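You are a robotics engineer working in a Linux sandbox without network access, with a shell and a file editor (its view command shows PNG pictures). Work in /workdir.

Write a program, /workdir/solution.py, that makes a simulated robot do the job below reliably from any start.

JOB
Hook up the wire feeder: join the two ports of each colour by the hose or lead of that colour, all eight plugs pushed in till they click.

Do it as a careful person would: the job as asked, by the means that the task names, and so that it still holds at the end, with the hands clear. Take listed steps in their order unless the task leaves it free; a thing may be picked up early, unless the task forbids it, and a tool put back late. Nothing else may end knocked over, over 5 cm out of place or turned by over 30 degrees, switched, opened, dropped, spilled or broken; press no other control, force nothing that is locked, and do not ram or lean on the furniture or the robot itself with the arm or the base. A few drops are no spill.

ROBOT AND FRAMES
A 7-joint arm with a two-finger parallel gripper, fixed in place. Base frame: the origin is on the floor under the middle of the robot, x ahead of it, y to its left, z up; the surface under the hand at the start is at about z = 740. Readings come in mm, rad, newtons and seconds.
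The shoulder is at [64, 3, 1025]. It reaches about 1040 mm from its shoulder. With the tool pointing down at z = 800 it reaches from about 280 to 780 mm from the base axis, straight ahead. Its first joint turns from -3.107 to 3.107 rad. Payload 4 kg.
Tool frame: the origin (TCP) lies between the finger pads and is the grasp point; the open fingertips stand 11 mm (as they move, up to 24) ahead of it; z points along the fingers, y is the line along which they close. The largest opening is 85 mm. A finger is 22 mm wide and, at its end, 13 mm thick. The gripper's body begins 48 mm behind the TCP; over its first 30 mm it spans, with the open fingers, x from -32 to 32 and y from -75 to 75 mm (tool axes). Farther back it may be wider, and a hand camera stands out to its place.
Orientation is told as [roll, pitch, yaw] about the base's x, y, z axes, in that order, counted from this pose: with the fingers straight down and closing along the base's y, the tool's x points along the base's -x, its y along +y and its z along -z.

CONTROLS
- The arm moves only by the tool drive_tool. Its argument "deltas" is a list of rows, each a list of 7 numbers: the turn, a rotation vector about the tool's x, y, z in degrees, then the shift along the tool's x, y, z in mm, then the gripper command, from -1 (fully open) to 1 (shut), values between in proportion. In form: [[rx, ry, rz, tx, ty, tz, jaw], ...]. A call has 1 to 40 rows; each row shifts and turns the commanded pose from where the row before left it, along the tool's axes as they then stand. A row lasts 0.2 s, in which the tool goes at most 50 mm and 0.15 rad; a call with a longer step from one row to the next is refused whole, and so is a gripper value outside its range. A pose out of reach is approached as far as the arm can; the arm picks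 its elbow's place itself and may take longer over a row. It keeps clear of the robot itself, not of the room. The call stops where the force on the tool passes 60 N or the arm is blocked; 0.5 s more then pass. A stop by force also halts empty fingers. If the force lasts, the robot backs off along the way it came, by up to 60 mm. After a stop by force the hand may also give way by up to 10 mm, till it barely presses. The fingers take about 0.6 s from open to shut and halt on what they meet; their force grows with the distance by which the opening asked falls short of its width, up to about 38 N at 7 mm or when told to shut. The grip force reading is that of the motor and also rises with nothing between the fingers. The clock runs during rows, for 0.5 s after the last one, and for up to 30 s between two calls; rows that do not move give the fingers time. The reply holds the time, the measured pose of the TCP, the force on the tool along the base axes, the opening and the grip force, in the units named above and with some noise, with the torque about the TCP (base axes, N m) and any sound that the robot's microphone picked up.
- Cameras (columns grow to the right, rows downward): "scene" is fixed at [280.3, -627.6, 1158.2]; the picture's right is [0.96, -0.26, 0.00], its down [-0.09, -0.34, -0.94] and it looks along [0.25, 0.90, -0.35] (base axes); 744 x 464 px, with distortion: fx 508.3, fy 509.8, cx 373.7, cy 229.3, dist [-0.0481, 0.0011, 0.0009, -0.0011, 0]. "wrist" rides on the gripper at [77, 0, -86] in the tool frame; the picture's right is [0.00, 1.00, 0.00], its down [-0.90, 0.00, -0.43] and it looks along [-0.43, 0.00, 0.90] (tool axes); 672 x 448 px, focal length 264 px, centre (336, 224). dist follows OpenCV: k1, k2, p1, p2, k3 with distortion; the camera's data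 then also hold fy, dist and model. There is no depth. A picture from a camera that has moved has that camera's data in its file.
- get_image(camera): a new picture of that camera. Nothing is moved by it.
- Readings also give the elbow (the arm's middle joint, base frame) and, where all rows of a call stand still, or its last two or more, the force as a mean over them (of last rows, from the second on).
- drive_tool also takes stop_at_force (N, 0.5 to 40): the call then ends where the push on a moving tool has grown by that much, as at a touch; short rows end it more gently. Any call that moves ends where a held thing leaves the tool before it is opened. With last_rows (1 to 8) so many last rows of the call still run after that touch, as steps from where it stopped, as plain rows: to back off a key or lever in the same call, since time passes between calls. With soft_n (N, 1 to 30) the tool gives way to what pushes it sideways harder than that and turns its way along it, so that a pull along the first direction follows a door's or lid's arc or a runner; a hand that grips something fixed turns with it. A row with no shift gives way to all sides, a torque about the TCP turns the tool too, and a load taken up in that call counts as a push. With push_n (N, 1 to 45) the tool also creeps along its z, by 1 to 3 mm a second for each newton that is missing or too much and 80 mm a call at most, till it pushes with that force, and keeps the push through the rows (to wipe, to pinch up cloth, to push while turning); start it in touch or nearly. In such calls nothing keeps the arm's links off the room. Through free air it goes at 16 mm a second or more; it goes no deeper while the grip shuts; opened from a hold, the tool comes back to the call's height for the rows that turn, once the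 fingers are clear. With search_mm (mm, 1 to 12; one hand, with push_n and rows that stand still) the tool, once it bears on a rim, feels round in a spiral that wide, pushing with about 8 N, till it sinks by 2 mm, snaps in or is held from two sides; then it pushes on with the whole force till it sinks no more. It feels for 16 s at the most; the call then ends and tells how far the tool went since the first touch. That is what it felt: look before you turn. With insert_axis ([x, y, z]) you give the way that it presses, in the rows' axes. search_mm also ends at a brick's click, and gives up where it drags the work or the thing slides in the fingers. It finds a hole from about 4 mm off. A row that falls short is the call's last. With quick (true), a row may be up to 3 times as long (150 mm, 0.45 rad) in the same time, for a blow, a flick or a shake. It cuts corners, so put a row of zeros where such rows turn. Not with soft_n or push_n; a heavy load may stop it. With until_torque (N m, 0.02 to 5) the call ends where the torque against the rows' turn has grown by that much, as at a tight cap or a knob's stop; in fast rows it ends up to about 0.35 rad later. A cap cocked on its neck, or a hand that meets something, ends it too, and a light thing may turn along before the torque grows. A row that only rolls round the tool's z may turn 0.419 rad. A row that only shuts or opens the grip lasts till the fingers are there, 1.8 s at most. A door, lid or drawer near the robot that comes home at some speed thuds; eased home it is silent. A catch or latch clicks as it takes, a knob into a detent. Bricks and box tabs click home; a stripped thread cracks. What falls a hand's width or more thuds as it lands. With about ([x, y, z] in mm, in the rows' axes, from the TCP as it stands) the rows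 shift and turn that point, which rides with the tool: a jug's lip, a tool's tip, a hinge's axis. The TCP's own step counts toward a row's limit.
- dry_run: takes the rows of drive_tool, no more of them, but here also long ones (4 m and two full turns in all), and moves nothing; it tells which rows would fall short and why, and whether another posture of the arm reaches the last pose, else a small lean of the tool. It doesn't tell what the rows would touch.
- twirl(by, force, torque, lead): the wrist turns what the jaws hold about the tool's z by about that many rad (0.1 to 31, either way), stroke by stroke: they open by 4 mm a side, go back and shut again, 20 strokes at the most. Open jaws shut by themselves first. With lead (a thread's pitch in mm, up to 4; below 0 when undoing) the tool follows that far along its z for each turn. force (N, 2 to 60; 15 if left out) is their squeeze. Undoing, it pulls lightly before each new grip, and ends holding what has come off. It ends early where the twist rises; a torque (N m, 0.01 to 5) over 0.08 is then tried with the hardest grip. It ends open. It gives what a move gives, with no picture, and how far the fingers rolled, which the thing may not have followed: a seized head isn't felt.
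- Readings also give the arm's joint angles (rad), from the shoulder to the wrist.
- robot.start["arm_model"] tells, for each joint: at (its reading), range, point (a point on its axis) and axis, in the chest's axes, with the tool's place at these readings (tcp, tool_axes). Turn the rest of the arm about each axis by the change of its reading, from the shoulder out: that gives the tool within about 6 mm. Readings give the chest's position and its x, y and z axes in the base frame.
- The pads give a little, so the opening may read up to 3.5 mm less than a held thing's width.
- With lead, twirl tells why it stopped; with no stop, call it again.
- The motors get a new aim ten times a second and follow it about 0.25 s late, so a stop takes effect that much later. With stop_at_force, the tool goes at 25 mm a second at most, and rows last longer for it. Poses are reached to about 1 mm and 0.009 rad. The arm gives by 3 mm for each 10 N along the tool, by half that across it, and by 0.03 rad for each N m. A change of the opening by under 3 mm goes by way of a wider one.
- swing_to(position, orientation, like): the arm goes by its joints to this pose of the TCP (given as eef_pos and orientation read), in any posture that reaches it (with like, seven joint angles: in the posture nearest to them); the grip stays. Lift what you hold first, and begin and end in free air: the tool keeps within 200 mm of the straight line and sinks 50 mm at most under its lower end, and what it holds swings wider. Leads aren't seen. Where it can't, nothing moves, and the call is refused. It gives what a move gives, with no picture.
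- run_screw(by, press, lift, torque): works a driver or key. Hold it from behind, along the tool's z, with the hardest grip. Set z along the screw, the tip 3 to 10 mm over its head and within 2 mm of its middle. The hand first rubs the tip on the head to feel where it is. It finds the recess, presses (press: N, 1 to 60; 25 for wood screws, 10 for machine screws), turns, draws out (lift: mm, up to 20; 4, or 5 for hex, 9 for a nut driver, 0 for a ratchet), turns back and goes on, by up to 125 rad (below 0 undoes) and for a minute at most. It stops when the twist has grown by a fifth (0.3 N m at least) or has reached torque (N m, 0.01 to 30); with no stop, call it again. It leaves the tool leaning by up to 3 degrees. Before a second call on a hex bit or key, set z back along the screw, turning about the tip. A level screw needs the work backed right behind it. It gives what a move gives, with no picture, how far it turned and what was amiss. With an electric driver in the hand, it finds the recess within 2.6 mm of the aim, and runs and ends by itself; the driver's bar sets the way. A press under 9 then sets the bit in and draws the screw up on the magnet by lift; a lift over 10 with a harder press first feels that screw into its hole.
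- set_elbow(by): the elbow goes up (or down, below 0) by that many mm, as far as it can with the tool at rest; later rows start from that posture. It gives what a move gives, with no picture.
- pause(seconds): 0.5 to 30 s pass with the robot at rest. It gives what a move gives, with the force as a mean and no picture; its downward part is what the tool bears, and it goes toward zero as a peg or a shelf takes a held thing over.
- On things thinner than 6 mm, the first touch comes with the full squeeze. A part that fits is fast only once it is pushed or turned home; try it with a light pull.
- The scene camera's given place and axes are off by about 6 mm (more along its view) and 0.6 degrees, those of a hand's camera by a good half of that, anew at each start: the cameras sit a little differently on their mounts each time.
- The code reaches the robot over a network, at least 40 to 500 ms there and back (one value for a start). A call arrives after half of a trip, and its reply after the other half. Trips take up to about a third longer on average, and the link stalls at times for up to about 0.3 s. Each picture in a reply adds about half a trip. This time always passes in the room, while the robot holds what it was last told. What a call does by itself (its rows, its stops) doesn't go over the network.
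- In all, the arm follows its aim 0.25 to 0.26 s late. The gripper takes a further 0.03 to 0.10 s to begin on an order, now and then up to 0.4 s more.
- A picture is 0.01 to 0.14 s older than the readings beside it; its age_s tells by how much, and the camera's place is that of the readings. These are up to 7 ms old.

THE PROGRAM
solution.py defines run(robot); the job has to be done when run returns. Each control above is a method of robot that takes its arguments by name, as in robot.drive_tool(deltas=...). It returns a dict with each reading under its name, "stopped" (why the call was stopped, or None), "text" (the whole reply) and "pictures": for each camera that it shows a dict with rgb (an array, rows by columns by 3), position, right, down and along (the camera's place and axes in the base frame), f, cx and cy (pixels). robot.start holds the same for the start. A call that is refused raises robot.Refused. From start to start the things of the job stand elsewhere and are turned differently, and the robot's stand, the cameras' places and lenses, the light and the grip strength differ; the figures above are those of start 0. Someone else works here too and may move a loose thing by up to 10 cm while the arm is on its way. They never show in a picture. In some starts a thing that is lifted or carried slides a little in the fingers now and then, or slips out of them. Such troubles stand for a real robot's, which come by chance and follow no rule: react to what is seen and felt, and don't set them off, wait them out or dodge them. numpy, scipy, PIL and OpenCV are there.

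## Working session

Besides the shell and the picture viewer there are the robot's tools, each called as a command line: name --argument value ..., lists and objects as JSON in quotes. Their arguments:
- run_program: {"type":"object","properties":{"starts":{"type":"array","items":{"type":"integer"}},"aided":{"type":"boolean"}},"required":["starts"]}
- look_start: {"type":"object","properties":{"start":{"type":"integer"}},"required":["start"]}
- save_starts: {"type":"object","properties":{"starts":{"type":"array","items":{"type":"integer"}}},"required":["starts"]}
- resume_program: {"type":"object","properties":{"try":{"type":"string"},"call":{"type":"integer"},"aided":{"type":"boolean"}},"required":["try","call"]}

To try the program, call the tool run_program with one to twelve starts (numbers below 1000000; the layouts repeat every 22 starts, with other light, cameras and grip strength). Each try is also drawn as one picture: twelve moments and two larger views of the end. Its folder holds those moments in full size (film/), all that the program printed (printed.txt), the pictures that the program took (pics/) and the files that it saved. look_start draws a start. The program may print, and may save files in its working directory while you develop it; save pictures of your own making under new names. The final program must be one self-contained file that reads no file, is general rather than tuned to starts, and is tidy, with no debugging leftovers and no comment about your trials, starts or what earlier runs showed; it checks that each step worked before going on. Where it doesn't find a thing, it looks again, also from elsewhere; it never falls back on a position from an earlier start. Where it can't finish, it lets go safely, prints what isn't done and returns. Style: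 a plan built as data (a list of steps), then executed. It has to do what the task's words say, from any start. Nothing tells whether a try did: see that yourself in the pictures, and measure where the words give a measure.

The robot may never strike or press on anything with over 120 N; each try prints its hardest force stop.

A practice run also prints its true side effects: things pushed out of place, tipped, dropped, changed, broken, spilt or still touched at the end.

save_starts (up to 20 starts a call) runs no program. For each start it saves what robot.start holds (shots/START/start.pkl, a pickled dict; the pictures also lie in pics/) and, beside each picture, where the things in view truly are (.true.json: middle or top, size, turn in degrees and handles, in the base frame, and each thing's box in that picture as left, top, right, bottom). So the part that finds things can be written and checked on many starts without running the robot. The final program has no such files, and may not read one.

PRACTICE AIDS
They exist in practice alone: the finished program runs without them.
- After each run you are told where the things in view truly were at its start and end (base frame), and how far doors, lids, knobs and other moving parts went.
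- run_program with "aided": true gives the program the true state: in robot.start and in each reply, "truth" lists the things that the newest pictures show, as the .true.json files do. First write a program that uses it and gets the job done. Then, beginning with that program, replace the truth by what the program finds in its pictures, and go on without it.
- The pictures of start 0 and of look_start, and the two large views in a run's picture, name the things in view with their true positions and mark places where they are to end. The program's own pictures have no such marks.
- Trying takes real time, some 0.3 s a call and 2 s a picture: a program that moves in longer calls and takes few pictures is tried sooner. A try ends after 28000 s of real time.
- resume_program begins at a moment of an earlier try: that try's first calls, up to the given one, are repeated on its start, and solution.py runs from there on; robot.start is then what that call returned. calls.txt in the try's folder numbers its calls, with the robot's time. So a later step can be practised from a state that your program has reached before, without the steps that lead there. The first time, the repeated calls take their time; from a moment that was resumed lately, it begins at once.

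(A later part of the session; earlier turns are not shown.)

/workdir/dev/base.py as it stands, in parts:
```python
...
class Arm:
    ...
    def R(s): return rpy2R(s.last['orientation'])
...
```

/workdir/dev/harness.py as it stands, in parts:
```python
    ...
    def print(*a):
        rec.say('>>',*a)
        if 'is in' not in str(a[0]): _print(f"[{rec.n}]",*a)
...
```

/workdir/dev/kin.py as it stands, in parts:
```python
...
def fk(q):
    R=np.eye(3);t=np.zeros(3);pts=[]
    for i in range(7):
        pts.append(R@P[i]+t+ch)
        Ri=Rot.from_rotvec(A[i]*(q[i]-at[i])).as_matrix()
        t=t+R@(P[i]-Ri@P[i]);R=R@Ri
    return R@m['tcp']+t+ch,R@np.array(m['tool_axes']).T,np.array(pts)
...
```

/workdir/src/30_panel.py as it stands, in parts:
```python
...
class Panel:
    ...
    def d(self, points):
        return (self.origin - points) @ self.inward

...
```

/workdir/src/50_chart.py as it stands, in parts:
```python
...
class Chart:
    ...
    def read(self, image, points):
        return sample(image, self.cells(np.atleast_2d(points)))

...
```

```bash
cd /workdir && cat src/20_view.py src/30_panel.py src/40_plug.py src/50_chart.py
```

```text
# ------------------------------------------------------------------------------ the pictures

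# For each colour: the middle and half width of its hues, and its least saturation.
HUES = {"red": (0, 18, 0.42), "green": (137, 27, 0.38), "blue": (221, 16, 0.50), "yellow": (53, 13, 0.54)}
# For each colour: a mix of red, green and blue that is high on it and low on all that is near it.
CONTRAST = {"red": (1.0, -1.0, 0.0), "green": (-1.0, 1.0, 0.0), "blue": (-0.5, -0.5, 1.0), "yellow": (0.5, 0.7, -1.5)}


class View:
    """A picture of the hand camera. The mount corrects the camera's shift, turn and focal length."""

    def __init__(self, picture, mount, opening):
        self.rgb, self.opening = picture["rgb"], opening
        self.centre = np.array([picture["cx"], picture["cy"]], float)
        axes = np.column_stack([picture[name] for name in ("right", "down", "along")])
        self.given = (np.array(picture["position"], float), Rotation.from_matrix(axes).as_matrix(), picture["f"])
        self.remount(mount)
        hsv = cv2.cvtColor(cv2.GaussianBlur(self.rgb.astype(np.float32), (0, 0), 0.6), cv2.COLOR_RGB2HSV)
        hue, saturation, self.value = hsv[..., 0], hsv[..., 1], hsv[..., 2]
        self.masks = {colour: (np.abs(wrap(hue - middle)) < half) & (saturation > least) & (self.value > 35)
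                      for colour, (middle, half, least) in HUES.items()}
        self.wood = (hue > 20) & (hue < 85) & (saturation > 0.08) & (saturation < 0.5) & (self.value > 45)

    def remount(self, mount):
        at, axes, focal = self.given
        self.at = at + axes @ mount[:3]
        self.axes = axes @ Rotation.from_rotvec(mount[3:6], degrees=True).as_matrix()
        self.focal = focal + mount[6]

    def project(self, points):
        local = (points - self.at) @ self.axes
        return self.centre + self.focal * local[..., :2] / np.maximum(local[..., 2:], 1.0)

    def cast(self, pixels, origin, normal):
        """Where the pixels' rays meet a plane."""
        flat = (np.asarray(pixels, float) - self.centre) / self.focal
        rays = np.concatenate([flat, np.ones_like(flat[..., :1])], -1) @ self.axes.T
        return self.at + rays * (((origin - self.at) @ normal) / (rays @ normal))[..., None]

    def clear(self, pixels):
        """Tells for each pixel whether it is in the picture and not on the hand."""
        across, row = np.abs(pixels[..., 0] - self.centre[0]), pixels[..., 1]
        below = row - self.centre[1] - 18 - 0.15 * self.opening
        finger = (below > 0) & (across > 0.97 * self.opening - 6) & (across < 1.15 * self.opening + 40 + 1.6 * below)
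        return (across < self.centre[0] - 4) & (row > 3) & (below < 90) & ~finger

    def chroma(self, colour):
        """The contrast of a colour with light and shade taken out."""
        return 250 * self.contrast(colour) / (cv2.GaussianBlur(self.rgb.sum(2, np.float32), (0, 0), 0.7) + 40)

    def contrast(self, colour):
        return cv2.GaussianBlur(self.rgb.astype(np.float32) @ np.float32(CONTRAST[colour]), (0, 0), 0.7)


def sample(image, pixels):
    return ndimage.map_coordinates(image, [pixels[..., 1], pixels[..., 0]], output=float, order=1, cval=0.0)


def find_edges(image, pixels, outward, reach):
    """For each pixel, the place within reach along its normal where the image falls most steeply.

    Gives the places and how far the image falls there (0 where there is no edge).
    """
    offsets = np.arange(-reach - 1.0, reach + 1.01, 0.5)
    profiles = sample(image, pixels[:, None] + outward[:, None] * offsets[:, None])
    fall = profiles[:, :-4] - profiles[:, 4:]
    each, best = np.arange(len(pixels)), fall.argmax(1)
    inner = np.clip(best, 1, fall.shape[1] - 2)
    before, peak, after = (fall[each, inner + shift] for shift in (-1, 0, 1))
    fine = np.clip((before - after) / np.minimum(2 * (before - 2 * peak + after), -1e-6), -1, 1)
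    return pixels + outward * (offsets[inner + 2] + 0.5 * fine)[:, None], np.where(best == inner, peak, 0.0)


# --------------------------------------------------------------------------------- the panel

class Port:
    def __init__(self, colour, at):
        self.colour, self.at, self.taken = colour, at, False


class Panel:
    """The face that holds the ports. Its yaw is the way a plug goes in."""

    def __init__(self, yaw, ports):
        self.yaw, self.inward, self.along = yaw, heading(yaw), heading(yaw + 90)
        self.ports = sorted(ports, key=lambda port: port.at @ self.along)
        self.origin = at_height(np.mean([port.at for port in ports], 0), 0.0)
        self.bench_z = self.ports[0].at[2] - PORT_HEIGHT
        self.ends = (self.s(self.ports[0].at) - 40.0, self.s(self.ports[-1].at) + 40.0)

    def place(self, s, d, z):
        s, d, z = (np.asarray(value, float)[..., None] for value in (s, d, z))
        return self.origin + s * self.along - d * self.inward + z * UP

    def s(self, points):
        return (points - self.origin) @ self.along

    def d(self, points):
        return (self.origin - points) @ self.inward

    def clearance(self, pose, width):
        """How far the hand stays from the port blocks, the machines behind them and the seated plugs."""
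        points = pose.at + hand_points(width) @ pose.axes.T
        s, d, height = self.s(points), self.d(points), points[:, 2] - self.bench_z
        beside = np.maximum(self.ends[0] - s, s - self.ends[1])
        gaps = [np.max([beside, d, height - BLOCK_HEIGHT], 0), np.max([beside, d + 20, height - 270], 0)]
        for port in self.ports:
            radius, length = (10.0, SEATED_D + BOOT_END) if port.taken else (13.0, 3.0)
            gaps.append(np.maximum(np.hypot(s - self.s(port.at), height - PORT_HEIGHT) - radius, d - length))
        return float(np.min(gaps))

    def ports_of(self, colour, taken=(False, True)):
        return [port for port in self.ports if port.colour == colour and port.taken in taken]


def find_rings(view):
    """The ports that a view shows: coloured rings of the right size on a dark ground."""
    rings = []
    for colour, mask in view.masks.items():
        for outline in cv2.findContours(mask.astype(np.uint8), cv2.RETR_EXTERNAL, cv2.CHAIN_APPROX_NONE)[0]:
            hull = cv2.convexHull(outline)
            if len(hull) < 7:
                continue
            centre, sizes, angle = cv2.fitEllipse(hull)
            if not 0 < min(sizes) <= max(sizes) < 300:
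                continue
            at = view.cast(centre, (BENCH_Z + PORT_HEIGHT) * UP, UP)
            depth = (at - view.at) @ view.axes[:, 2]
            if not 0.8 < max(sizes) * depth / view.focal / (2 * RING_RADIUS) < 1.35:
                continue
            turns = np.linspace(0, 2 * np.pi, 32, endpoint=False)
            spokes = np.column_stack([np.cos(turns), np.sin(turns)]) * sizes / 2
            spokes = spokes @ np.array([heading(angle)[:2], heading(angle + 90)[:2]])
            inside, rim = (sample(mask, centre + spokes * share) for share in (0.45, 0.85))
            ground = np.percentile(sample(view.value, centre + spokes * 1.25), 70)
            if (inside.mean() < 0.25 and rim.mean() > 0.55
                    and ground < 0.7 * np.median(sample(view.value, centre + spokes * 0.85))):
                rings.append(Port(colour, at))
    return rings


def row_of(rings):
    """The panel that most of these sightings line up on, or None."""
    groups = []
    for ring in rings:
        for group in groups:
            if group[0].colour == ring.colour and np.linalg.norm(group[0].at - ring.at) < 25:
                group.append(ring)
                break
        else:
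            groups.append([ring])
    ports = [Port(group[0].colour, np.median([ring.at for ring in group], 0)) for group in groups]
    lines = [[port for port in ports if abs((port.at - a.at) @ np.cross(unit(b.at - a.at), UP)) < 12]
             for a, b in itertools.combinations(ports, 2) if np.linalg.norm(b.at - a.at) > 100]
    ports = max(lines, key=len, default=[])
    if len(ports) < 4:
        return None
    points = np.array([port.at for port in ports])
    inward = np.cross(np.linalg.svd(points - points.mean(0))[2][0], UP)
    return Panel(yaw_of(inward * np.sign(inward @ points.mean(0))), ports)


def ring_edges(view, panel, port, reach):
    """Pixels on the outer edge of a port's ring; none unless nearly all of it is in view."""
    turns = np.linspace(0, 2 * np.pi, 40, endpoint=False)
    spokes = np.outer(np.cos(turns), panel.along) + np.outer(np.sin(turns), UP)
    pixels = view.project(port.at + RING_RADIUS * spokes)
    tangents = np.roll(pixels, -1, 0) - np.roll(pixels, 1, 0)
    outward = tangents[:, ::-1] * [1, -1] / np.linalg.norm(tangents, axis=1)[:, None]
    outward *= np.sign(np.sum(outward * (pixels - pixels.mean(0))))
    edges, falls = find_edges(view.contrast(port.colour), pixels, outward, reach)
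    good = (falls > max(8.0, 0.4 * np.median(falls))) & view.clear(edges)
    return edges[good] if good.mean() > 0.8 else edges[:0]


def calibrate(views, panel):
    """Fits the ports and the camera's mount together to the rings in all views.

    Gives the panel, the mount and the remaining misfit in pixels.
    """
    mount = np.zeros(7)
    for reach in (9.0, 4.0, 2.5):
        edges = [[(view, ring_edges(view, panel, port, reach)) for view in views] for port in panel.ports]
        edges = [[(view, pixels) for view, pixels in sightings if len(pixels)] for sightings in edges]
        ports = [port for port, sightings in zip(panel.ports, edges) if sightings]
        if sorted(port.colour for port in ports) != sorted(2 * COLOURS):
            raise Trouble("two ports of each colour are not in sight")
        panel = Panel(panel.yaw, ports)
        seen = [(view, index, pixels) for index, sightings in enumerate(filter(None, edges))
                for view, pixels in sightings]

        def unpack(values):
            yaw, origin = panel.yaw + values[7], panel.origin + values[8] * panel.inward
            return Panel(yaw, [Port(port.colour, origin + s * heading(yaw + 90) + values[9] * UP)
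                               for port, s in zip(panel.ports, values[12:])])

        def misfit(values):
            fitted = unpack(values)
            for view in views:
                view.remount(values[:7])
            parts = [values[:7] / [4, 4, 4, 0.4, 0.4, 0.4, 1.0], values[11:12]]
            for view, index, pixels in seen:
                centre = fitted.ports[index].at
                spokes = view.cast(pixels, centre, fitted.inward) - centre
                lengths = np.linalg.norm(spokes, axis=1)
                gaps = np.linalg.norm(pixels - view.project(centre + spokes * (values[10] / lengths)[:, None]), axis=1)
                parts.append(gaps * np.sign(lengths - values[10]) - values[11])
            return np.concatenate(parts)

        start = [*mount, 0, 0, panel.ports[0].at[2], RING_RADIUS, 0, *(panel.s(port.at) for port in panel.ports)]
        fit = least_squares(misfit, start, loss="soft_l1", f_scale=0.4, x_scale="jac", max_nfev=30)
        misfit(fit.x)
        panel, mount = unpack(fit.x), fit.x[:7]
    return panel, mount, float(np.median(np.abs(fit.fun)))


# --------------------------------------------------------------------------------- the plugs

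class Plug(namedtuple("Plug", "colour at yaw pitch")):
    """A plug. Its nose points along the yaw, and upward by the pitch."""

    @property
    def axes(self):
        return Rotation.from_euler("yz", [-self.pitch, self.yaw], degrees=True).as_matrix()

    def changed(self, by):
        """Shifted along its own axes by the first three values; the last two add to yaw and pitch."""
        return Plug(self.colour, self.at + self.axes @ by[:3], self.yaw + by[3], self.pitch + by[4])


def plug_outline(view, plug):
    """The points of a plug, in its own axes, where a view sees its colour end; and their normals in the picture."""
    eye = (view.at - plug.at) @ plug.axes
    facing = np.degrees(np.arctan2(eye[2], eye[1]))
    grazing = np.degrees(np.arccos(min(BARREL_RADIUS / np.hypot(*eye[1:]), 1.0)))
    forward, parts = np.array([1.0, 0.0, 0.0]), []

    def spoke(turn):
        return np.roll(heading(facing + turn), 1)

    def arc(x, radius, turns, out, flare=0.0):
        parts.extend((x * forward + radius * spoke(turn), spoke(turn + 90), out * forward + flare * spoke(turn))
                     for turn in turns)

    for turn in (-grazing, grazing):
        parts.extend((x * forward + BARREL_RADIUS * spoke(turn), forward, spoke(turn)) for x in np.linspace(-10, 10, 9))
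    arc(BARREL_HALF, BARREL_RADIUS, np.linspace(-50, 50, 9), 1.0)
    arc(-BOOT_END, 3.2, np.linspace(-35, 35, 4), 1.0)
    if eye[0] < -BARREL_HALF - 10:
        arc(-BARREL_HALF, 5.2, np.linspace(-50, 50, 6), -1.0)
        arc(-BARREL_HALF + 0.7, BARREL_RADIUS - 0.3, (-130, -118, -106, 106, 118, 130), -1.0, 1.0)
    else:
        arc(-BARREL_HALF + 0.7, BARREL_RADIUS - 0.3, np.linspace(-50, 50, 9), -1.0)
    points, tangents, outs = (np.array(column) for column in zip(*parts))
    pixels, ahead, outside = (view.project(plug.at + (points + step) @ plug.axes.T) for step in (0, tangents, outs))
    normals = (ahead - pixels)[:, ::-1] * [1, -1] / np.maximum(distance(ahead, pixels), 1e-6)[:, None]
    return points, normals * np.sign(np.sum(normals * (outside - pixels), 1))[:, None]


def fit_plug(views, guess, spread, start=None):
    """Fits a plug to its outline in the views. The spread tells how far it may be off the guess.

    Gives the plug and the share of the outline that the pictures bear out.
    """
    change = np.zeros(5) if start is None else np.array(start, float)
    for reach, kind in ((7.0, View.chroma), (4.0, View.chroma), (2.5, View.contrast), (2.0, View.contrast)):
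        plug, seen, count = guess.changed(change), [], 0
        for view in views:
            points, normals = plug_outline(view, plug)
            pixels = view.project(plug.at + points @ plug.axes.T)
            edges, falls = find_edges(kind(view, plug.colour), pixels, normals, reach)
            good = falls > 6.0
            seen.append((view, points[good], normals[good], edges[good]))
            count += len(points)

        def misfit(values):
            moved = guess.changed(values)
            axes = moved.axes
            gaps = [np.sum(normals * (edges - view.project(moved.at + points @ axes.T)), 1)
                    for view, points, normals, edges in seen]
            return np.concatenate([0.7 * values / spread, *gaps])

        fit = least_squares(misfit, change, loss="soft_l1", f_scale=0.6, max_nfev=12)
        change = fit.x
    return guess.changed(change), float(np.sum(np.abs(fit.fun[5:]) < 1.2) / count)


# --------------------------------------------------------------------------------- the bench

CELL = 1.5
CHART_CORNER = np.array([-720.0, -130.0])
CHART_SIZE = np.array([1440.0, 530.0])

# What a plug looks like from above: groups of points in its own axes, and what its colour on them counts.
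PLUG_PATTERN = ((grid(np.linspace(-11, 11, 7), (-6.5, -3, 0, 3, 6.5)), 1.0),
                (grid(np.linspace(-11, 11, 7), (-12.5, 12.5)), -0.7),
                (grid((19, 22, 25), (-6.5, 0, 6.5)), -0.5),
                (grid((-20, -23, -26), (-8, 8)), -0.4),
                (grid((-29, -32, -35, -38), (-1, 1)), 0.5))

Spot = namedtuple("Spot", "at yaw")


class Chart:
    """What lies on the bench, as seen from straight above. Each cell is taken from its steepest view."""

    def __init__(self, panel, views):
        self.panel, self.z = panel, panel.bench_z + BARREL_RADIUS
        s, d = np.meshgrid(*(np.arange(low, low + size, CELL) for low, size in zip(CHART_CORNER, CHART_SIZE)))
        self.points = panel.place(s, d, self.z)
        layers = {name: np.zeros(s.shape, bool) for name in (*COLOURS, "wood")}
        steepest = np.full(s.shape, 0.55)
        for view in views:
            pixels = view.project(self.points)
            steep = (view.at[2] - self.z) / distance(self.points, view.at)
            at_face = s + (panel.s(view.at) - s) * np.clip(-d / np.maximum(panel.d(view.at) - d, 1.0), 0, 1)
            hidden = (d < 4) & (np.maximum(s, at_face) > panel.ends[0]) & (np.minimum(s, at_face) < panel.ends[1])
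            better = (steep > steepest) & view.clear(pixels) & ~hidden
            steepest[better] = steep[better]
            for name, mask in {**view.masks, "wood": view.wood}.items():
                layers[name][better] = sample(mask, pixels[better]) > 0.5
        self.inland = self.find_bench(layers["wood"])
        self.layers = {colour: self.without_specks(layers[colour] & (self.inland > 0)) for colour in COLOURS}
        self.plugs = {colour: self.find_plugs(colour) for colour in COLOURS if colour != "yellow"}
        for plug in sum(self.plugs.values(), []):
            # A brass nose looks yellow.
            self.layers["yellow"] &= ~self.stroke(plug, BARREL_HALF + 6, NOSE_END - 4, BARREL_RADIUS + 3)
        self.plugs["yellow"] = self.find_plugs("yellow")
        self.gaps = {}

    def cells(self, points):
        return (np.stack([self.panel.s(points), self.panel.d(points)], -1) - CHART_CORNER) / CELL

    def read(self, image, points):
        return sample(image, self.cells(np.atleast_2d(points)))

    def stroke(self, plug, start, end, radius):
        """The cells near a stretch of a plug's axis."""
        ends = self.cells(plug.at + np.outer([start, end], heading(plug.yaw))).round().astype(int).tolist()
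        return cv2.line(np.zeros(self.inland.shape, np.uint8), *map(tuple, ends), 1, int(2 * radius / CELL)) > 0

    @staticmethod
    def thickness(mask):
        """For each cell of a mask, how far it is from the nearest one outside."""
        return CELL * cv2.distanceTransform(mask.astype(np.uint8), cv2.DIST_L2, cv2.DIST_MASK_PRECISE)

    @staticmethod
    def without_specks(mask):
        labels, _ = ndimage.label(mask)
        return mask & (np.bincount(labels.ravel())[labels] * CELL ** 2 > 40)

    def find_bench(self, wood):
        """For each cell, how far it is inside the bench's edge."""
        labels, count = ndimage.label(self.without_specks(ndimage.binary_opening(wood, iterations=2)))
        bench = np.zeros(wood.shape, np.uint8)
        if count:
            joined, _ = ndimage.label(self.thickness(labels == 0) < 14)
            cells = np.argwhere((joined == np.bincount(joined[labels > 0]).argmax()) & (labels > 0))
            cv2.fillConvexPoly(bench, cv2.convexHull(cells[:, ::-1].astype(np.int32)), 1)
        return self.thickness(bench)

    def find_plugs(self, colour):
        """The loose plugs of a colour, the clearest first."""
        mask = self.layers[colour]
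        soft = cv2.GaussianBlur(mask.astype(np.float32), (0, 0), 0.8)
        labels, count = ndimage.label(self.thickness(mask) > 6.6)
        trials = grid(np.arange(-6, 6.1, 1.5), (-1.5, 0, 1.5), np.radians(np.arange(0, 360, 6)))
        found = []
        for label in range(1, count + 1):
            middle = np.argwhere(labels == label).mean(0)[::-1]
            turns = np.exp(1j * trials[:, 2:])
            centres = complex(*middle) + (trials[:, :1] + 1j * trials[:, 1:2]) * turns / CELL
            scores = np.zeros(len(trials))
            for points, weight in PLUG_PATTERN:
                cells = centres + turns * (points @ [1, 1j]) / CELL
                scores += weight * sample(soft, np.stack([cells.real, cells.imag], -1)).mean(1)
            best = scores.argmax()
            s, d = CHART_CORNER + CELL * np.array([centres[best, 0].real, centres[best, 0].imag])
            plug = Plug(colour, self.panel.place(s, d, self.z), self.panel.yaw + 90 + np.degrees(trials[best, 2]), 0.0)
            seated = any(abs(s - self.panel.s(port.at)) < 30 and d < 40 for port in self.panel.ports_of(colour, [True]))
            if scores[best] > 0.85 and not seated:
                found.append((scores[best], plug))
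        found.sort(key=lambda entry: -entry[0])
        return [plug for _, plug in found[:len(self.panel.ports_of(colour, [False]))]]

    def spots(self, colour):
        """Places along the hose of a colour, away from its plugs, with the way it runs there."""
        mask = self.layers[colour]
        thickness = self.thickness(mask)
        hose = self.points[mask]
        spots = []
        for point in self.points[mask & (thickness == ndimage.maximum_filter(thickness, 3))]:
            if (any(distance(point, spot.at) < 10 for spot in spots)
                    or any(distance(point, plug.at) < BOOT_END + 12 for plug in self.plugs[colour])):
                continue
            near = hose[distance(hose, point) < 15]
            _, spreads, axes = np.linalg.svd(near - near.mean(0), full_matrices=False)
            if len(near) > 28 and spreads[0] > 2.2 * spreads[1]:
                spots.append(Spot(at_height(near.mean(0), self.panel.bench_z + HOSE_RADIUS), yaw_of(axes[0])))
        return spots

    def gap(self, colour, points):
        """How far these points stay from the leads of the other colours."""
        if colour not in self.gaps:
            others = [other for other in COLOURS if other != colour]
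            taken = np.any([self.layers[other] for other in others], 0)
            for plug in (plug for other in others for plug in self.plugs[other]):
                taken |= self.stroke(plug, -BOOT_END, NOSE_END - 3, 4.0) | self.stroke(plug, 0, BARREL_HALF, 8.5)
            self.gaps[colour] = self.thickness(~taken)
        return float(self.read(self.gaps[colour], points).min())
```

```bash
cd /workdir && cat build.sh dev/rec.py dev/harness.py dev/lib.py dev/kin.py; ls dev runs/015_start21
```

```text
#!/bin/bash
cd /workdir
if [ "$1" = final ]; then cat src/*.py > solution.py; else cat src/*.py dev/rec.py dev/harness.py $1 > solution.py; fi
python3 -c "import ast;ast.parse(open('solution.py').read())"; date
import pickle, builtins
class Rec:
    """Development wrapper: records pictures and calls."""
    def __init__(s, robot):
        s.r=robot; s.start=robot.start; s.Refused=robot.Refused; s.pics=[]; s.keep=[]; s.chartlog=[]; s.f=open('log.txt','w'); s.n=0; s.last=robot.start; s.truth=robot.start.get('truth')
    def say(s,*a): builtins.print(f"[{s.n} {s.last['time_s']:.0f}s]",*a,file=s.f,flush=True)
    def __getattr__(s,name):
        def call(**k):
            s.n+=1
            r=getattr(s.r,name)(**k)
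            if 'eef_pos' in r:
                s.last=r
                extra=' '.join(f"{a}={b}" for a,b in k.items() if a not in('deltas','insert_axis','like','position','orientation'))
                more=' | '.join(l for l in r['text'].split('\n') if l.startswith(('heard','the tool went','stopped')))
                builtins.print(f"   {s.n} {r['time_s']:.1f} {name[:5]} {len(k.get('deltas',[]))} {extra} p{r['eef_pos']} o{np.round(np.degrees(r['orientation']),1).tolist()} F{r['force']} w{r['opening']} q7={r['joint angles'][6]} {more[:150]}",file=s.f,flush=True)
            if name=='get_image':
                p=dict(r['pictures'][k['camera']]); p['jpg']=cv2.imencode('.png',p.pop('rgb'))[1]
                s.pics.append(dict(n=s.n,cam=k['camera'],pic=p,truth=r.get('truth'),reading={a:s.last[a] for a in('eef_pos','orientation','opening')})); s.truth=r.get('truth')
                builtins.print(f"   {s.n} picture {len(s.pics)-1} {k['camera']}",file=s.f,flush=True)
            return r
        return call
    def save(s,**more):
        pickle.dump(dict(pics=s.pics,**more),open('log.pkl','wb'))


# development harness
_run, _print = run, print
def _sd(job, at): 
    P=job.panel; return (round(float(P.s(at))),round(float(P.d(at))),round(float(at[2]),1))
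def _truth(T):
    return [Plug(t['name'].split()[0],np.array(t['centre'],float),t['yaw']+90,t['tilt']-90).changed(np.array([-5.5,0,0,0,0])) for t in T or [] if 'plug' in t['name']]
def _err(p,T):
    T=[t for t in _truth(T) if t.colour==p.colour]
    if not T: return None
    t=min(T,key=lambda t:distance(t.at,p.at)); return np.r_[(p.at-t.at)@t.axes,wrap(p.yaw-t.yaw),p.pitch-t.pitch]
def run(robot):
    global print, fit_plug
    np.set_printoptions(precision=1,suppress=True,linewidth=200)
    rec=Rec(robot); jobs=[]; fits=[]
    def print(*a):
        rec.say('>>',*a)
        if 'is in' not in str(a[0]): _print(f"[{rec.n}]",*a)
    init=Job.__init__
    def __init__(s,r):
        init(s,r); jobs.append(s)
        if 'RESUME' in globals(): RESUME(s)
    Job.__init__=__init__
    def wrapm(name,before=None,after=None):
        f=getattr(Job,name)
        def g(s,*a):
            if before: rec.say(name,before(s,*a))
            r=f(s,*a)
            if after: 
                t=after(s,r,*a)
                if t: rec.say(name,'->',t)
            return r
        g.__name__=name; setattr(Job,name,g)
    seen=set()
    def sv(s,r):
        if id(r) in seen: return
        seen.add(id(r)); rec.keep.append(r)
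        rec.chartlog=getattr(rec,'chartlog',[])+[(len(rec.pics),[p.taken for p in s.panel.ports])]
        return ' '.join(c[0]+str([_sd(s,p.at)[:2]+(round(wrap(p.yaw-s.panel.yaw)),) for p in r.plugs[c]]) for c in COLOURS if r.plugs[c] or s.panel.ports_of(c,[False]))
    wrapm('survey',after=sv)
    wrapm('plug_in',lambda s,p,port:(p.colour,_sd(s,p.at),'->',_sd(s,port.at)))
    wrapm('take',after=lambda s,r,p:(s.held.at,round(s.held.pitch,1)))
    wrapm('check_grip',after=lambda s,r:(s.held.at,round(s.held.pitch,1)))
    wrapm('push_home',after=lambda s,r,p:(r,_sd(s,s.in_hand().at)))
    wrapm('come_down',after=lambda s,r,p:f'{r:.1f}')
    wrapm('shift',lambda s,c,spot,g,t:(c,_sd(s,g.at),round(g.yaw-s.panel.yaw),'->',_sd(s,t.at),round(t.yaw-s.panel.yaw)))
    wrapm('rake',lambda s,at,p:(_sd(s,at),_sd(s,p.at)))
    _fit=fit_plug
    def fit_plug(views,guess,spread,start=None):
        r=_fit(views,guess,spread,start); rec.say('fit',len(views),_sd(jobs[0],r[0].at),round(r[0].pitch,1),round(r[1],2),'err',_err(r[0],rec.truth))
        fits.append((len(rec.pics),len(views),tuple(guess),spread,start)); return r
    try: _run(rec)
    except Exception as e:
        import traceback; rec.say(traceback.format_exc().replace('~','').replace('^','')); _print('EXC',repr(e))
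    finally:
        j=jobs[0]; P=j.panel
        rec.save(mount=j.mount,yaw=P and P.yaw,ports=P and [(p.colour,p.at) for p in P.ports],fits=fits,charts=getattr(rec,'chartlog',[]))
import glob,pickle,sys,json
for f in sorted(glob.glob('/workdir/src/*.py')): exec(compile(open(f).read(),f,'exec'))
from PIL import Image
np.set_printoptions(precision=2,suppress=True,linewidth=200)
def load(d):
    L=pickle.load(open(d+'/log.pkl','rb'))
    for p in L['pics']: p['pic']['rgb']=cv2.imdecode(p['pic'].pop('jpg'),1)
    return L
import pickle,numpy as np
from scipy.spatial.transform import Rotation as Rot
from scipy.optimize import least_squares
exec(open('dev/base.py').read())
d=pickle.load(open('shots/0/start.pkl','rb')); m=d['arm_model']; ch=np.array(d['chest position'])
at=np.array(m['at']);P=np.array(m['point']);A=np.array(m['axis']);A/=np.linalg.norm(A,axis=1)[:,None];rg=np.array(m['range'])
def fk(q):
    R=np.eye(3);t=np.zeros(3);pts=[]
    for i in range(7):
        pts.append(R@P[i]+t+ch)
        Ri=Rot.from_rotvec(A[i]*(q[i]-at[i])).as_matrix()
        t=t+R@(P[i]-Ri@P[i]);R=R@Ri
    return R@m['tcp']+t+ch,R@np.array(m['tool_axes']).T,np.array(pts)
def ik(p,R,q0,w=.5):
    def f(q):
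        a,b,_=fk(q); return np.r_[a-p,300*Rot.from_matrix(b@R.T).as_rotvec(),w*(q-q0)]
    r=least_squares(f,np.clip(q0,rg[:,0]+.01,rg[:,1]-.01),bounds=(rg[:,0],rg[:,1])); return r.x,np.linalg.norm(r.fun[:6])
if __name__=='__main__':
    for s in [1,2,11]:
        e=pickle.load(open(f'shots/{s}/start.pkl','rb')); print(fk(np.array(e['joint angles']))[0],e['eef_pos'])
    np.set_printoptions(precision=2,suppress=True,linewidth=200)
    for name,q0 in [('A',[-.3,.7,-1.0,1.4,.7-np.pi,-1.4,-.6]),('B',[1.0,.7,1.0,1.4,np.pi-.7,-1.4,.6])]:
      print(name)
      for p in [(500,200,950),(620,420,795),(620,-40,795),(400,150,765),(590,620,765),(600,-280,765),(780,0,765),(150,460,765)]:
        for yaw in [-90,0,90]:
            q=np.array(q0);az=np.arctan2(p[1],p[0]-60);q[0]+=az-.4;q[6]+=np.radians(yaw)-az+.4
            q,e=ik(np.array(p),toolR(yaw,15),q); print(p,yaw,q,round(e,1),fk(q)[2][3])
dev:
base.py
col.py
e1.py
e10.py
e2.py
e3.py
e4.py
e5.py
e6.py
e7.py
e8.py
e9.py
harness.py
kin.py
lay.py
lib.py
mo.py
rec.py
t1.py
t2.py
t3.py
tri.py
x.py

runs/015_start21:
calls.txt
film
film.png
log.pkl
log.txt
pics
printed.txt
solution.py
```

```bash
cd /workdir && awk '$1>=78 && $1<=112 || /^\[/' runs/015_start21/log.txt | grep -v fit | sed -n 1,70p | cut -c1-170
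```

```text
[28 56s] survey -> r[(72, 56, -102), (381, -21, 72)] g[(-347, 25, -78), (-39, 66, 96)] b[(370, 173, 90), (-5, 166, -90)] y[(-427, 143, -78), (-64, 226, 102)]
[28 56s] >> red lead: rake
[28 56s] rake ((72, 56, 749.0), (72, 34, 766.4))
[35 70s] come_down -> -0.2
[48 89s] survey -> r[(154, 75, -114)] g[(-347, 25, -78), (-41, 67, 96)] b[(372, 172, 90), (-4, 167, -90)] y[(-63, 226, 102), (-426, 143, -78)]
[48 89s] >> red lead: rake
[48 89s] rake ((154, 75, 749.0), (154, 52, 766.4))
[54 102s] come_down -> -0.2
[67 121s] survey -> r[] g[(-347, 25, -78), (-40, 66, 96)] b[(-6, 165, -90), (369, 173, 90)] y[(-64, 226, 102), (-427, 143, -78)]
[67 121s] >> green lead: rake
[67 121s] rake ((-40, 66, 749.0), (-40, 44, 766.4))
[72 132s] come_down -> -0.1
   78 143.5 drive 10  p[677.0, -17.9, 961.7] o[0.0, 7.9, 44.9] F[0.0, 0.0, 0.1] w84.5 q7=-2.101 
   79 picture 20 wrist
   80 145.9 drive 6  p[543.5, 118.0, 965.1] o[0.1, 8.0, 45.1] F[-0.1, 1.1, 0.5] w84.5 q7=-2.225 
   81 picture 21 wrist
   82 148.3 drive 6  p[409.0, 249.8, 964.4] o[0.1, 8.0, 45.1] F[0.4, -0.2, -0.3] w84.5 q7=-2.546 
   83 picture 22 wrist
   84 150.9 drive 7  p[272.4, 384.2, 964.2] o[0.0, 8.0, 45.1] F[0.2, 0.1, 0.7] w84.5 q7=-2.95 
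   85 picture 23 wrist
[85 151s] survey -> r[] g[(-68, 114, 108), (-370, 25, -72)] b[(370, 173, 90), (-6, 165, -90)] y[(-64, 226, 102), (-427, 143, -78)]
[85 151s] >> red lead: shift
[85 151s] shift ('red', (399, -41, 764.8), 68, '->', (423, 17, 764.8), 68)
   86 157.2 drive 21  p[281.3, 626.8, 818.7] o[0.1, -12.0, 112.5] F[0.6, 0.8, 0.8] w22.6 q7=-1.974 
   87 picture 24 wrist
   88 158.9 drive 2  p[282.2, 629.1, 797.1] o[0.1, -12.0, 112.4] F[0.4, -0.2, -0.8] w22.6 q7=-1.962 
   89 160.1 drive 2  p[280.8, 630.2, 798.0] o[0.1, -12.0, 112.5] F[-0.4, 0.0, -0.4] w22.6 q7=-1.967 
   90 161.2 drive 2  p[280.9, 630.1, 796.9] o[0.1, -12.0, 112.5] F[-0.9, 0.1, 0.0] w22.6 q7=-1.965 
   91 163.2 drive 6 stop_at_force=4 p[280.2, 629.4, 772.2] o[0.1, -12.0, 112.5] F[0.0, 0.7, -0.2] w22.6 q7=-1.946 
   92 165.6 drive 10 stop_at_force=2.5 p[281.1, 630.7, 765.9] o[0.1, -12.0, 112.5] F[0.3, 0.9, 0.4] w22.6 q7=-1.944 stopped in row 8: the force on the tool changed by as 
[92 166s] come_down -> 1.1
   93 166.9 drive 1  p[281.2, 629.5, 766.2] o[0.1, -12.0, 112.5] F[0.5, 0.0, 0.5] w5.3 q7=-1.943 
   94 175.7 drive 40 stop_at_force=15.0 p[219.5, 606.4, 828.3] o[-0.4, -11.8, 112.6] F[0.2, 0.8, -0.6] w5.3 q7=-2.021 
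   95 178.9 drive 12 stop_at_force=15.0 p[220.4, 605.9, 775.5] o[0.1, -12.0, 112.5] F[-0.2, -0.2, -0.1] w5.3 q7=-1.967 
   96 182.8 drive 16 stop_at_force=15.0 p[168.8, 554.2, 775.7] o[0.1, -12.1, 112.5] F[-0.3, -0.2, -0.3] w5.3 q7=-1.913 
   97 184.4 drive 5 stop_at_force=3 p[168.1, 554.7, 766.0] o[0.1, -12.0, 112.5] F[-0.2, -0.1, 1.3] w5.3 q7=-1.904 stopped in row 4: the force on the tool changed by as mu
   98 185.6 drive 1  p[168.1, 554.6, 765.9] o[0.1, -12.0, 112.5] F[-0.2, -1.0, 0.4] w28.3 q7=-1.904 
   99 187.1 drive 4  p[169.0, 554.6, 839.7] o[-0.6, -12.3, 112.6] F[-0.3, -1.0, -0.1] w28.3 q7=-1.998 
   100 188.2 drive 2  p[160.2, 547.2, 873.9] o[0.0, -12.1, 112.5] F[-0.6, 0.0, 0.1] w28.3 q7=-2.051 
   101 191.4 drive 12  p[274.1, 382.6, 966.0] o[0.0, 7.7, 45.1] F[0.1, 1.5, -0.3] w85.2 q7=-2.941 
   102 picture 25 wrist
   103 193.8 drive 6  p[409.5, 248.3, 963.4] o[-0.1, 8.2, 45.0] F[-0.5, -1.2, 0.2] w85.2 q7=-2.55 
   104 picture 26 wrist
   105 196.2 drive 6  p[543.2, 116.2, 964.1] o[-0.1, 8.2, 45.1] F[0.3, 0.0, 0.3] w85.2 q7=-2.227 
   106 picture 27 wrist
   107 198.8 drive 6  p[676.0, -16.4, 965.4] o[0.0, 7.9, 45.1] F[0.1, -1.1, 0.0] w85.2 q7=-2.101 
   108 picture 28 wrist
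[108 199s] survey -> r[(359, 115, -102)] g[(-69, 114, 108), (-370, 24, -72)] b[(370, 172, 90), (-5, 167, -90)] y[(-63, 226, 102), (-427, 143, -78)]
[108 199s] plug_in ('red', (359, 115, 749.0), '->', (88, 0, 780.0))
   109 204.2 drive 21  p[325.4, 294.1, 895.3] o[0.1, -5.0, -21.4] F[0.6, -0.4, 0.4] w28.9 q7=-3.06 
[109 204s] >> connect: the arm stopped on its way: it fell short
   110 207.3 drive 12  p[274.0, 384.1, 968.4] o[0.1, 7.9, 44.8] F[-0.5, -0.1, 0.0] w85.2 q7=-2.529 
   111 picture 29 wrist
   112 209.7 drive 6  p[408.5, 248.9, 964.6] o[0.2, 7.9, 44.7] F[-0.3, 0.8, -0.5] w85.2 q7=-2.152 
[117 215s] survey -> r[(360, 114, -102)] g[(-68, 114, 108), (-370, 24, -72)] b[(369, 173, 90), (-6, 165, -90)] y[(-426, 143, -78), (-63, 226, 102)]
[117 215s] plug_in ('red', (360, 114, 749.0), '->', (88, 0, 780.0))
[118 220s] >> connect: the arm stopped on its way: it fell short
[126 231s] survey -> r[(359, 115, -102)] g[(-370, 25, -72), (-68, 114, 108)] b[(370, 173, 90), (-6, 167, -90)] y[(-426, 143, -78), (-64, 226, 102)]
[126 231s] >> red lead: shift
[126 231s] shift ('red', (403, 104, 764.8), -104, '->', (392, 76, 764.8), -104)
[127 237s] >> connect: the arm stopped on its way: it fell short
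[135 248s] survey -> r[(360, 115, -102)] g[(-370, 25, -72), (-69, 113, 108)] b[(371, 173, 90), (-5, 166, -90)] y[(-64, 226, 102), (-428, 143, -78)]
[135 248s] >> red lead: shift
[135 248s] shift ('red', (432, 95, 764.8), -111, '->', (422, 67, 764.8), -111)
[136 253s] >> connect: the arm stopped on its way: it fell short
[144 263s] survey -> r[(359, 115, -102)] g[(-68, 114, 108), (-370, 25, -72)] b[(370, 173, 90), (-4, 166, -90)] y[(-64, 226, 102), (-427, 143, -78)]
[144 263s] >> red lead: shift
[144 263s] shift ('red', (463, 83, 764.8), -113, '->', (453, 55, 764.8), -113)
[145 269s] >> connect: the arm stopped on its way: it fell short
[153 279s] survey -> r[(360, 115, -102)] g[(-370, 25, -72), (-68, 114, 108)] b[(370, 173, 90), (-4, 166, -90)] y[(-64, 226, 102), (-427, 144, -78)]
```

View /workdir/runs/015_start21/film.png

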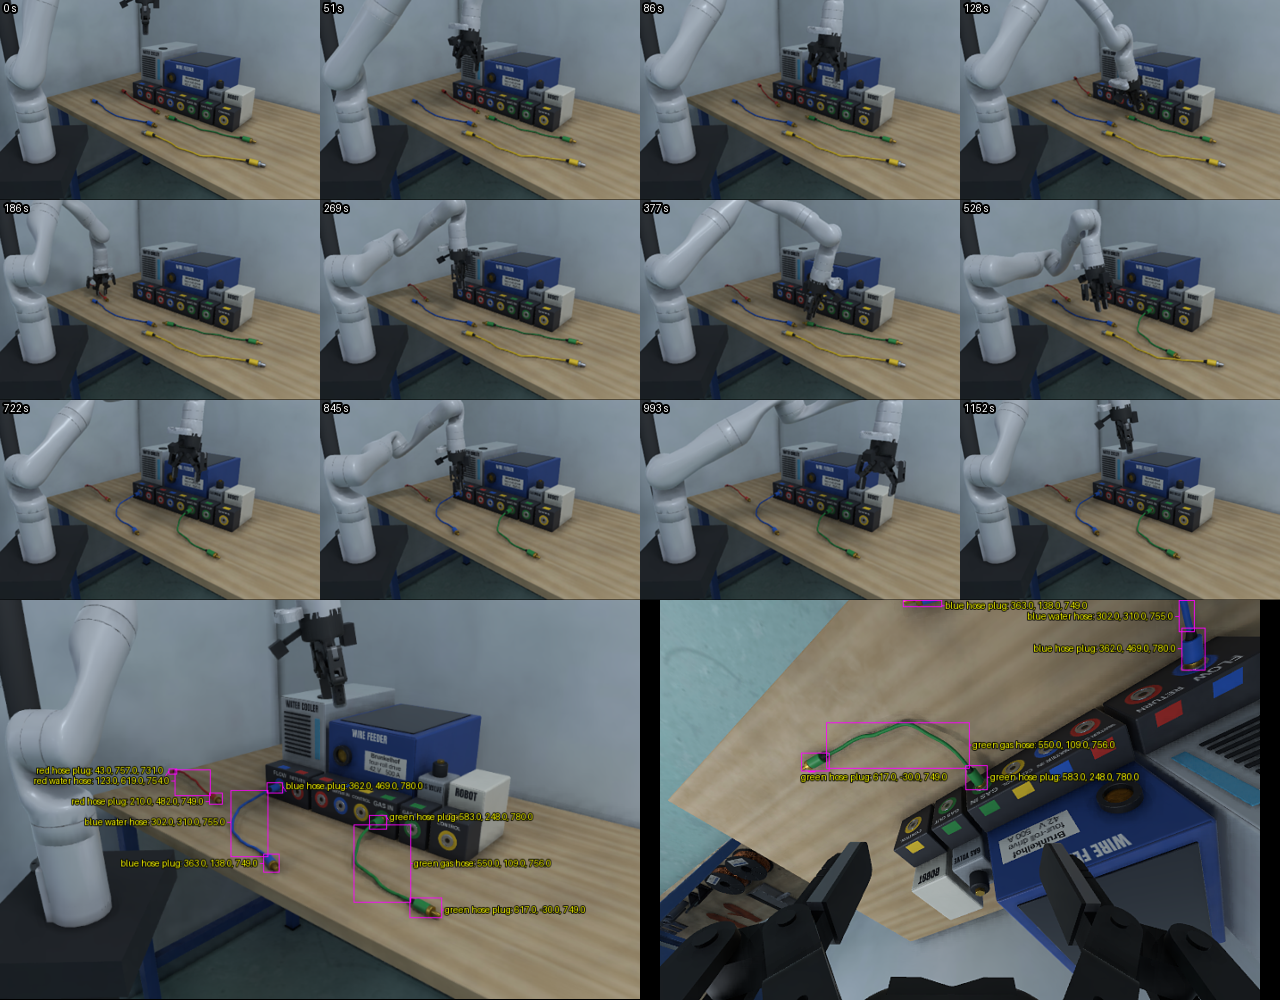

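```bash
cd /workdir && cat > dev/q7.py <<'E'
import re,sys,numpy as np
for l in open(sys.argv[1]):
    m=re.match(r'\s+(\d+) ([\d.]+) (\w+) .*p\[(.*?)\] o\[(.*?)\].*q7=(\S+)',l)
    if m:
        p=eval(m[4]);o=eval(m[5]);az=np.degrees(np.arctan2(p[1],p[0]-60))
        n=int(m[1])
        if n%int(sys.argv[2])==0 or n<int(sys.argv[3]): print(n,m[2],m[3],np.round(p).astype(int),'tilt',round(-o[1]),'yaw',round(o[2]),'rel',round(o[2]-az),'q7',m[6],'q7-rel %.0f'%(np.degrees(float(m[6]))-(o[2]-az)))
E
python3 dev/q7.py runs/015_start21/log.txt 1000 50 | cut -c1-100; echo; python3 dev/q7.py runs/015_start5/log.txt 20 0; head -5 runs/015_start21/calls.txt | cut -c1-300
```

```text
1 4.5 swing [ 560  100 1170] tilt 57 yaw 10 rel -1 q7 2.604 q7-rel 150
2 17.1 swing [ 480  199 1050] tilt 10 yaw 10 rel -15 q7 -0.717 q7-rel -26
3 18.6 drive [ 418  195 1010] tilt 20 yaw 20 rel -9 q7 -0.586 q7-rel -25
5 21.4 drive [615 111 878] tilt 22 yaw 44 rel 33 q7 0.003 q7-rel -33
7 24.0 drive [581 149 850] tilt 22 yaw 10 rel -6 q7 -0.984 q7-rel -50
9 27.6 drive [632 129 834] tilt 25 yaw 79 rel 67 q7 0.737 q7-rel -24
11 31.8 drive [543 249 845] tilt 0 yaw 44 rel 17 q7 -0.258 q7-rel -32
13 36.0 drive [484 262 848] tilt 22 yaw 79 rel 48 q7 0.171 q7-rel -38
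15 39.5 drive [406 343 848] tilt 22 yaw 9 rel -35 q7 -1.681 q7-rel -61
17 42.1 drive [414 392 816] tilt 15 yaw 44 rel -4 q7 -0.899 q7-rel -48
19 45.1 drive [414 393 840] tilt 15 yaw 44 rel -4 q7 -0.852 q7-rel -45
20 46.6 drive [367 343 875] tilt 15 yaw 44 rel -4 q7 -0.864 q7-rel -46
21 48.4 drive [272 383 964] tilt -8 yaw 45 rel -16 q7 -0.716 q7-rel -25
23 51.0 drive [409 249 966] tilt -8 yaw 45 rel 10 q7 -0.339 q7-rel -29
25 53.5 drive [541 115 964] tilt -8 yaw 45 rel 31 q7 0.026 q7-rel -30
27 56.1 drive [676 -18 964] tilt -8 yaw 45 rel 46 q7 0.489 q7-rel -18
29 60.7 drive [448 334 821] tilt 20 yaw 45 rel 4 q7 -0.859 q7-rel -53
30 62.1 drive [458 346 798] tilt 20 yaw 45 rel 4 q7 -0.913 q7-rel -56
31 63.2 drive [458 346 798] tilt 20 yaw 45 rel 4 q7 -0.915 q7-rel -57
32 64.4 drive [457 346 799] tilt 20 yaw 45 rel 4 q7 -0.915 q7-rel -56
33 65.5 drive [457 346 799] tilt 20 yaw 45 rel 4 q7 -0.915 q7-rel -56
34 67.5 drive [457 345 774] tilt 20 yaw 45 rel 4 q7 -1.021 q7-rel -62
35 69.8 drive [457 345 766] tilt 20 yaw 45 rel 4 q7 -1.059 q7-rel -64
36 71.0 drive [457 345 767] tilt 20 yaw 45 rel 4 q7 -1.054 q7-rel -64
37 74.5 drive [415 303 767] tilt 20 yaw 45 rel 4 q7 -1.684 q7-rel -101
38 75.9 drive [424 312 776] tilt 20 yaw 45 rel 4 q7 -1.696 q7-rel -101
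39 77.5 drive [424 311 840] tilt 20 yaw 45 rel 4 q7 -2.115 q7-rel -125
40 78.8 drive [411 298 874] tilt 20 yaw 45 rel 4 q7 -2.227 q7-rel -132
41 80.9 drive [275 384 964] tilt -8 yaw 45 rel -16 q7 -2.913 q7-rel -151
43 83.3 drive [410 253 965] tilt -8 yaw 45 rel 9 q7 -2.524 q7-rel -154
45 86.0 drive [540 116 966] tilt -8 yaw 45 rel 32 q7 -2.197 q7-rel -157
47 88.8 drive [677 -20 964] tilt -8 yaw 45 rel 47 q7 -2.086 q7-rel -166
49 94.4 drive [377 379 821] tilt 20 yaw 45 rel -5 q7 -2.231 q7-rel -122

20 61.4 drive [552 400 876] tilt 15 yaw 0 rel -39 q7 -1.258 q7-rel -33
40 97.2 drive [553 140 876] tilt 20 yaw 0 rel -16 q7 -1.131 q7-rel -49
60 142.1 drive [594 115 798] tilt 12 yaw 0 rel -12 q7 -0.941 q7-rel -42
80 179.6 drive [446 -30 797] tilt 12 yaw -115 rel -110 q7 -2.429 q7-rel -29
100 221.3 drive [ 472 -103  817] tilt 12 yaw -98 rel -84 q7 -2.075 q7-rel -34
120 267.4 drive [ 517 -141  964] tilt -8 yaw 0 rel 17 q7 -0.159 q7-rel -26
160 348.5 drive [487 451 797] tilt 12 yaw 89 rel 42 q7 0.166 q7-rel -33
180 390.7 drive [484 414 797] tilt 12 yaw 91 rel 47 q7 0.166 q7-rel -37
200 433.6 drive [448 516 864] tilt 12 yaw 84 rel 31 q7 -0.009 q7-rel -31
220 477.3 drive [630 365 798] tilt 9 yaw 0 rel -33 q7 -1.089 q7-rel -29
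240 509.8 drive [512 209 775] tilt 12 yaw 76 rel 51 q7 0.007 q7-rel -50
260 554.4 drive [519 239 961] tilt -8 yaw 0 rel -27 q7 -0.937 q7-rel -26
280 590.6 drive [516 240 964] tilt -8 yaw 0 rel -28 q7 -0.887 q7-rel -23
300 640.2 drive [ 516 -141  962] tilt -8 yaw 0 rel 17 q7 -0.213 q7-rel -29
360 764.2 drive [629 228 840] tilt 12 yaw 0 rel -22 q7 -0.995 q7-rel -35
380 808.2 drive [456 312 859] tilt 12 yaw 129 rel 90 q7 0.932 q7-rel -37
400 850.0 drive [496 501 797] tilt 12 yaw 91 rel 42 q7 0.274 q7-rel -26
1 4.5 s swing_to
2 17.1 s swing_to
3 18.6 s drive_tool
4 18.9 s get_image
5 21.4 s drive_tool
```

```bash
cd /workdir && cat > dev/q8.py <<'E'
import re,sys
exec(open('dev/kin.py').read().split("if __name__")[0])
np.set_printoptions(precision=2,suppress=True,linewidth=200)
print(rg.T, at); print(P); print(A)
q=np.array([-0.23, 0.45, -1.07, 1.53, -2.6, -1.27, -0.73])
for l in open(sys.argv[1]):
    m=re.match(r'\s+(\d+) ([\d.]+) (\w+) .*p\[(.*?)\] o\[(.*?)\].*q7=(\S+)',l)
    if m and 2<=int(m[1])<=int(sys.argv[3]):
        p=np.array(eval(m[4]));o=eval(m[5]);R=Rot.from_euler('xyz',o,degrees=True).as_matrix()@np.diag([-1.,1,-1]);q7=float(m[6])
        def f(x):
            a,b,_=fk(np.r_[x,q7]); return np.r_[a-p,300*Rot.from_matrix(b@R.T).as_rotvec(),0.3*(x-q[:6])]
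        r=least_squares(f,q[:6]); q=np.r_[r.x,q7]
        if int(m[1])>=int(sys.argv[2]): print(m[1],p.round(),q,round(np.linalg.norm(r.fun[:6]),1),fk(q)[2][3].round())
E
python3 dev/q8.py runs/015_start21/log.txt 2 47
```

```text
[[-3.05 -2.2  -3.05  0.03 -3.05 -2.04 -3.05]
 [ 3.05  2.2   3.05  2.53  3.05  2.04  3.05]] [ 2.17 -0.75  1.5   1.69  0.75  1.53  2.41]
[[  60.     0.  -128.4]
 [  64.4    3.     0. ]
 [ 150.9 -112.4  153.3]
 [ 229.2 -227.9  310.9]
 [ 381.   -85.   307.7]
 [ 459.6  -14.1  303.8]
 [ 459.6  -13.9  136.4]]
[[ 0.    0.    1.  ]
 [-0.83 -0.56  0.  ]
 [-0.39  0.57 -0.73]
 [-0.47  0.56  0.68]
 [-0.74 -0.67  0.04]
 [-0.67  0.74 -0.  ]
 [-0.   -0.    1.  ]]Traceback (most recent call last):
  File "/workdir/dev/q8.py", line 12, in <module>
    r=least_squares(f,q[:6]); q=np.r_[r.x,q7]
    return func(*args, **kwargs)
    vector_fun = VectorFunction(
        fun_wrapped,
    ...<6 lines>...
        workers=workers
    )
    self._update_fun()
    ~~~~~~~~~~~~~~~~^^
    self.f = self.fun_wrapped(xp_copy(self.x))
             ~~~~~~~~~~~~~~~~^^^^^^^^^^^^^^^^^
    return np.atleast_1d(self.fun(x))
                         ~~~~~~~~^^^
    return self.f(x, *self.args, **self.kwargs)
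           ~~~~~~^^^^^^^^^^^^^^^^^^^^^^^^^^^^^^
  File "/workdir/dev/q8.py", line 11, in f
    a,b,_=fk(np.r_[x,q7]); return np.r_[a-p,300*Rot.from_matrix(b@R.T).as_rotvec(),0.3*(x-q[:6])]
          ~~^^^^^^^^^^^^^
  File "<string>", line 13, in fk
IndexError: no such group
```

```bash
cd /workdir && sed -i 's/    m=re.match/    M=re.match/; s/if m and 2<=int(m\[1\])/if M and 2<=int(M[1])/; s/m\[\([0-9]\)\]/M[\1]/g; s/^print(rg.*//' dev/q8.py && python3 dev/q8.py runs/015_start21/log.txt 2 47
```

```text
2 [ 480.  199. 1050.] [-0.23  0.45 -1.07  1.53 -2.63 -1.27 -0.72] 0.0 [ 230.  -49. 1407.]
3 [ 418.  195. 1010.] [-0.53  0.22 -1.25  1.97 -2.7  -0.81 -0.59] 0.0 [ 128.  -51. 1437.]
5 [615. 111. 878.] [-0.54  0.88 -1.07  1.67 -2.3  -0.74  0.  ] 0.0 [ 331. -173. 1297.]
7 [581. 149. 850.] [-0.08  0.65 -0.58  1.87 -2.18 -0.5  -0.98] 0.0 [ 312.  -27. 1361.]
9 [632. 129. 834.] [-0.55  1.21 -1.27  1.42 -2.28 -1.    0.74] 0.0 [ 387. -214. 1180.]
11 [543. 249. 845.] [ 0.02  0.95 -0.92  1.41 -2.37 -1.17 -0.26] 0.0 [ 399.   -2. 1274.]
13 [484. 262. 848.] [-0.34  0.96 -1.19  1.85 -2.2  -0.72  0.17] 0.0 [ 378. -122. 1273.]
15 [406. 343. 848.] [ 0.63  0.58 -0.45  1.97 -2.11 -0.61 -1.68] 0.0 [ 248.  129. 1378.]
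17 [414. 392. 816.] [ 0.38  0.78 -0.73  1.81 -2.16 -0.63 -0.9 ] 0.0 [ 336.  103. 1326.]
19 [414. 393. 840.] [ 0.35  0.75 -0.78  1.79 -2.21 -0.69 -0.85] 0.0 [ 329.   91. 1335.]
20 [367. 343. 875.] [ 0.26  0.58 -0.86  1.98 -2.28 -0.66 -0.86] 0.0 [ 282.   50. 1379.]
21 [272. 383. 964.] [ 0.47  0.68 -1.    1.5  -2.66 -1.39 -0.72] 0.0 [ 295.  111. 1356.]
23 [409. 249. 966.] [ 0.04  0.67 -1.03  1.52 -2.6  -1.42 -0.34] 0.0 [ 318.    2. 1357.]
25 [541. 115. 964.] [-0.21  0.79 -1.    1.29 -2.48 -1.53  0.03] 0.0 [ 348.  -70. 1323.]
27 [676. -18. 964.] [-0.22  1.03 -0.9   0.68 -2.34 -1.76  0.49] 0.0 [ 408.  -85. 1245.]
29 [448. 334. 821.] [ 0.24  0.71 -0.66  1.95 -2.08 -0.44 -0.86] 0.0 [ 324.   57. 1348.]
30 [458. 346. 798.] [ 0.3   0.76 -0.6   1.92 -2.02 -0.41 -0.91] 0.0 [ 337.   78. 1332.]
31 [458. 346. 798.] [ 0.29  0.76 -0.6   1.92 -2.02 -0.41 -0.92] 0.0 [ 337.   77. 1332.]
32 [457. 346. 799.] [ 0.3   0.76 -0.6   1.92 -2.02 -0.41 -0.92] 0.0 [ 335.   78. 1333.]
33 [457. 346. 799.] [ 0.3   0.76 -0.6   1.92 -2.02 -0.41 -0.92] 0.0 [ 336.   78. 1333.]
34 [457. 345. 774.] [ 0.36  0.78 -0.5   1.94 -1.93 -0.32 -1.02] 0.0 [ 338.   98. 1325.]
35 [457. 345. 766.] [ 0.38  0.79 -0.46  1.94 -1.89 -0.29 -1.06] 0.0 [ 339.  106. 1322.]
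36 [457. 345. 767.] [ 0.38  0.79 -0.47  1.94 -1.9  -0.3  -1.05] 0.0 [ 339.  105. 1322.]
37 [415. 303. 767.] [ 0.48  0.69 -0.28  2.15 -1.32 -0.14 -1.68] 0.0 [ 299.  120. 1350.]
38 [424. 312. 776.] [ 0.8   0.66  0.17  2.11 -1.38  0.14 -1.7 ] 0.0 [ 242.  182. 1358.]
39 [424. 311. 840.] [ 1.09  0.54  0.56  2.08 -0.99  0.39 -2.12] 0.0 [ 167.  191. 1384.]
40 [411. 298. 874.] [ 1.18  0.45  0.67  2.11 -0.85  0.45 -2.23] 0.0 [ 138.  169. 1402.]
41 [275. 384. 964.] [ 1.64  0.63  1.03  1.53 -0.52  1.43 -2.91] 0.0 [  50.  254. 1360.]
43 [410. 253. 965.] [ 1.26  0.62  1.03  1.56 -0.46  1.39 -2.52] 0.0 [ 143.  234. 1365.]
45 [540. 116. 966.] [ 0.78  0.73  0.97  1.34 -0.48  1.46 -2.2 ] 0.0 [ 267.  194. 1336.]
47 [677. -20. 964.] [ 0.27  0.98  0.87  0.72 -0.56  1.7  -2.09] 0.0 [ 402.   86. 1255.]
```

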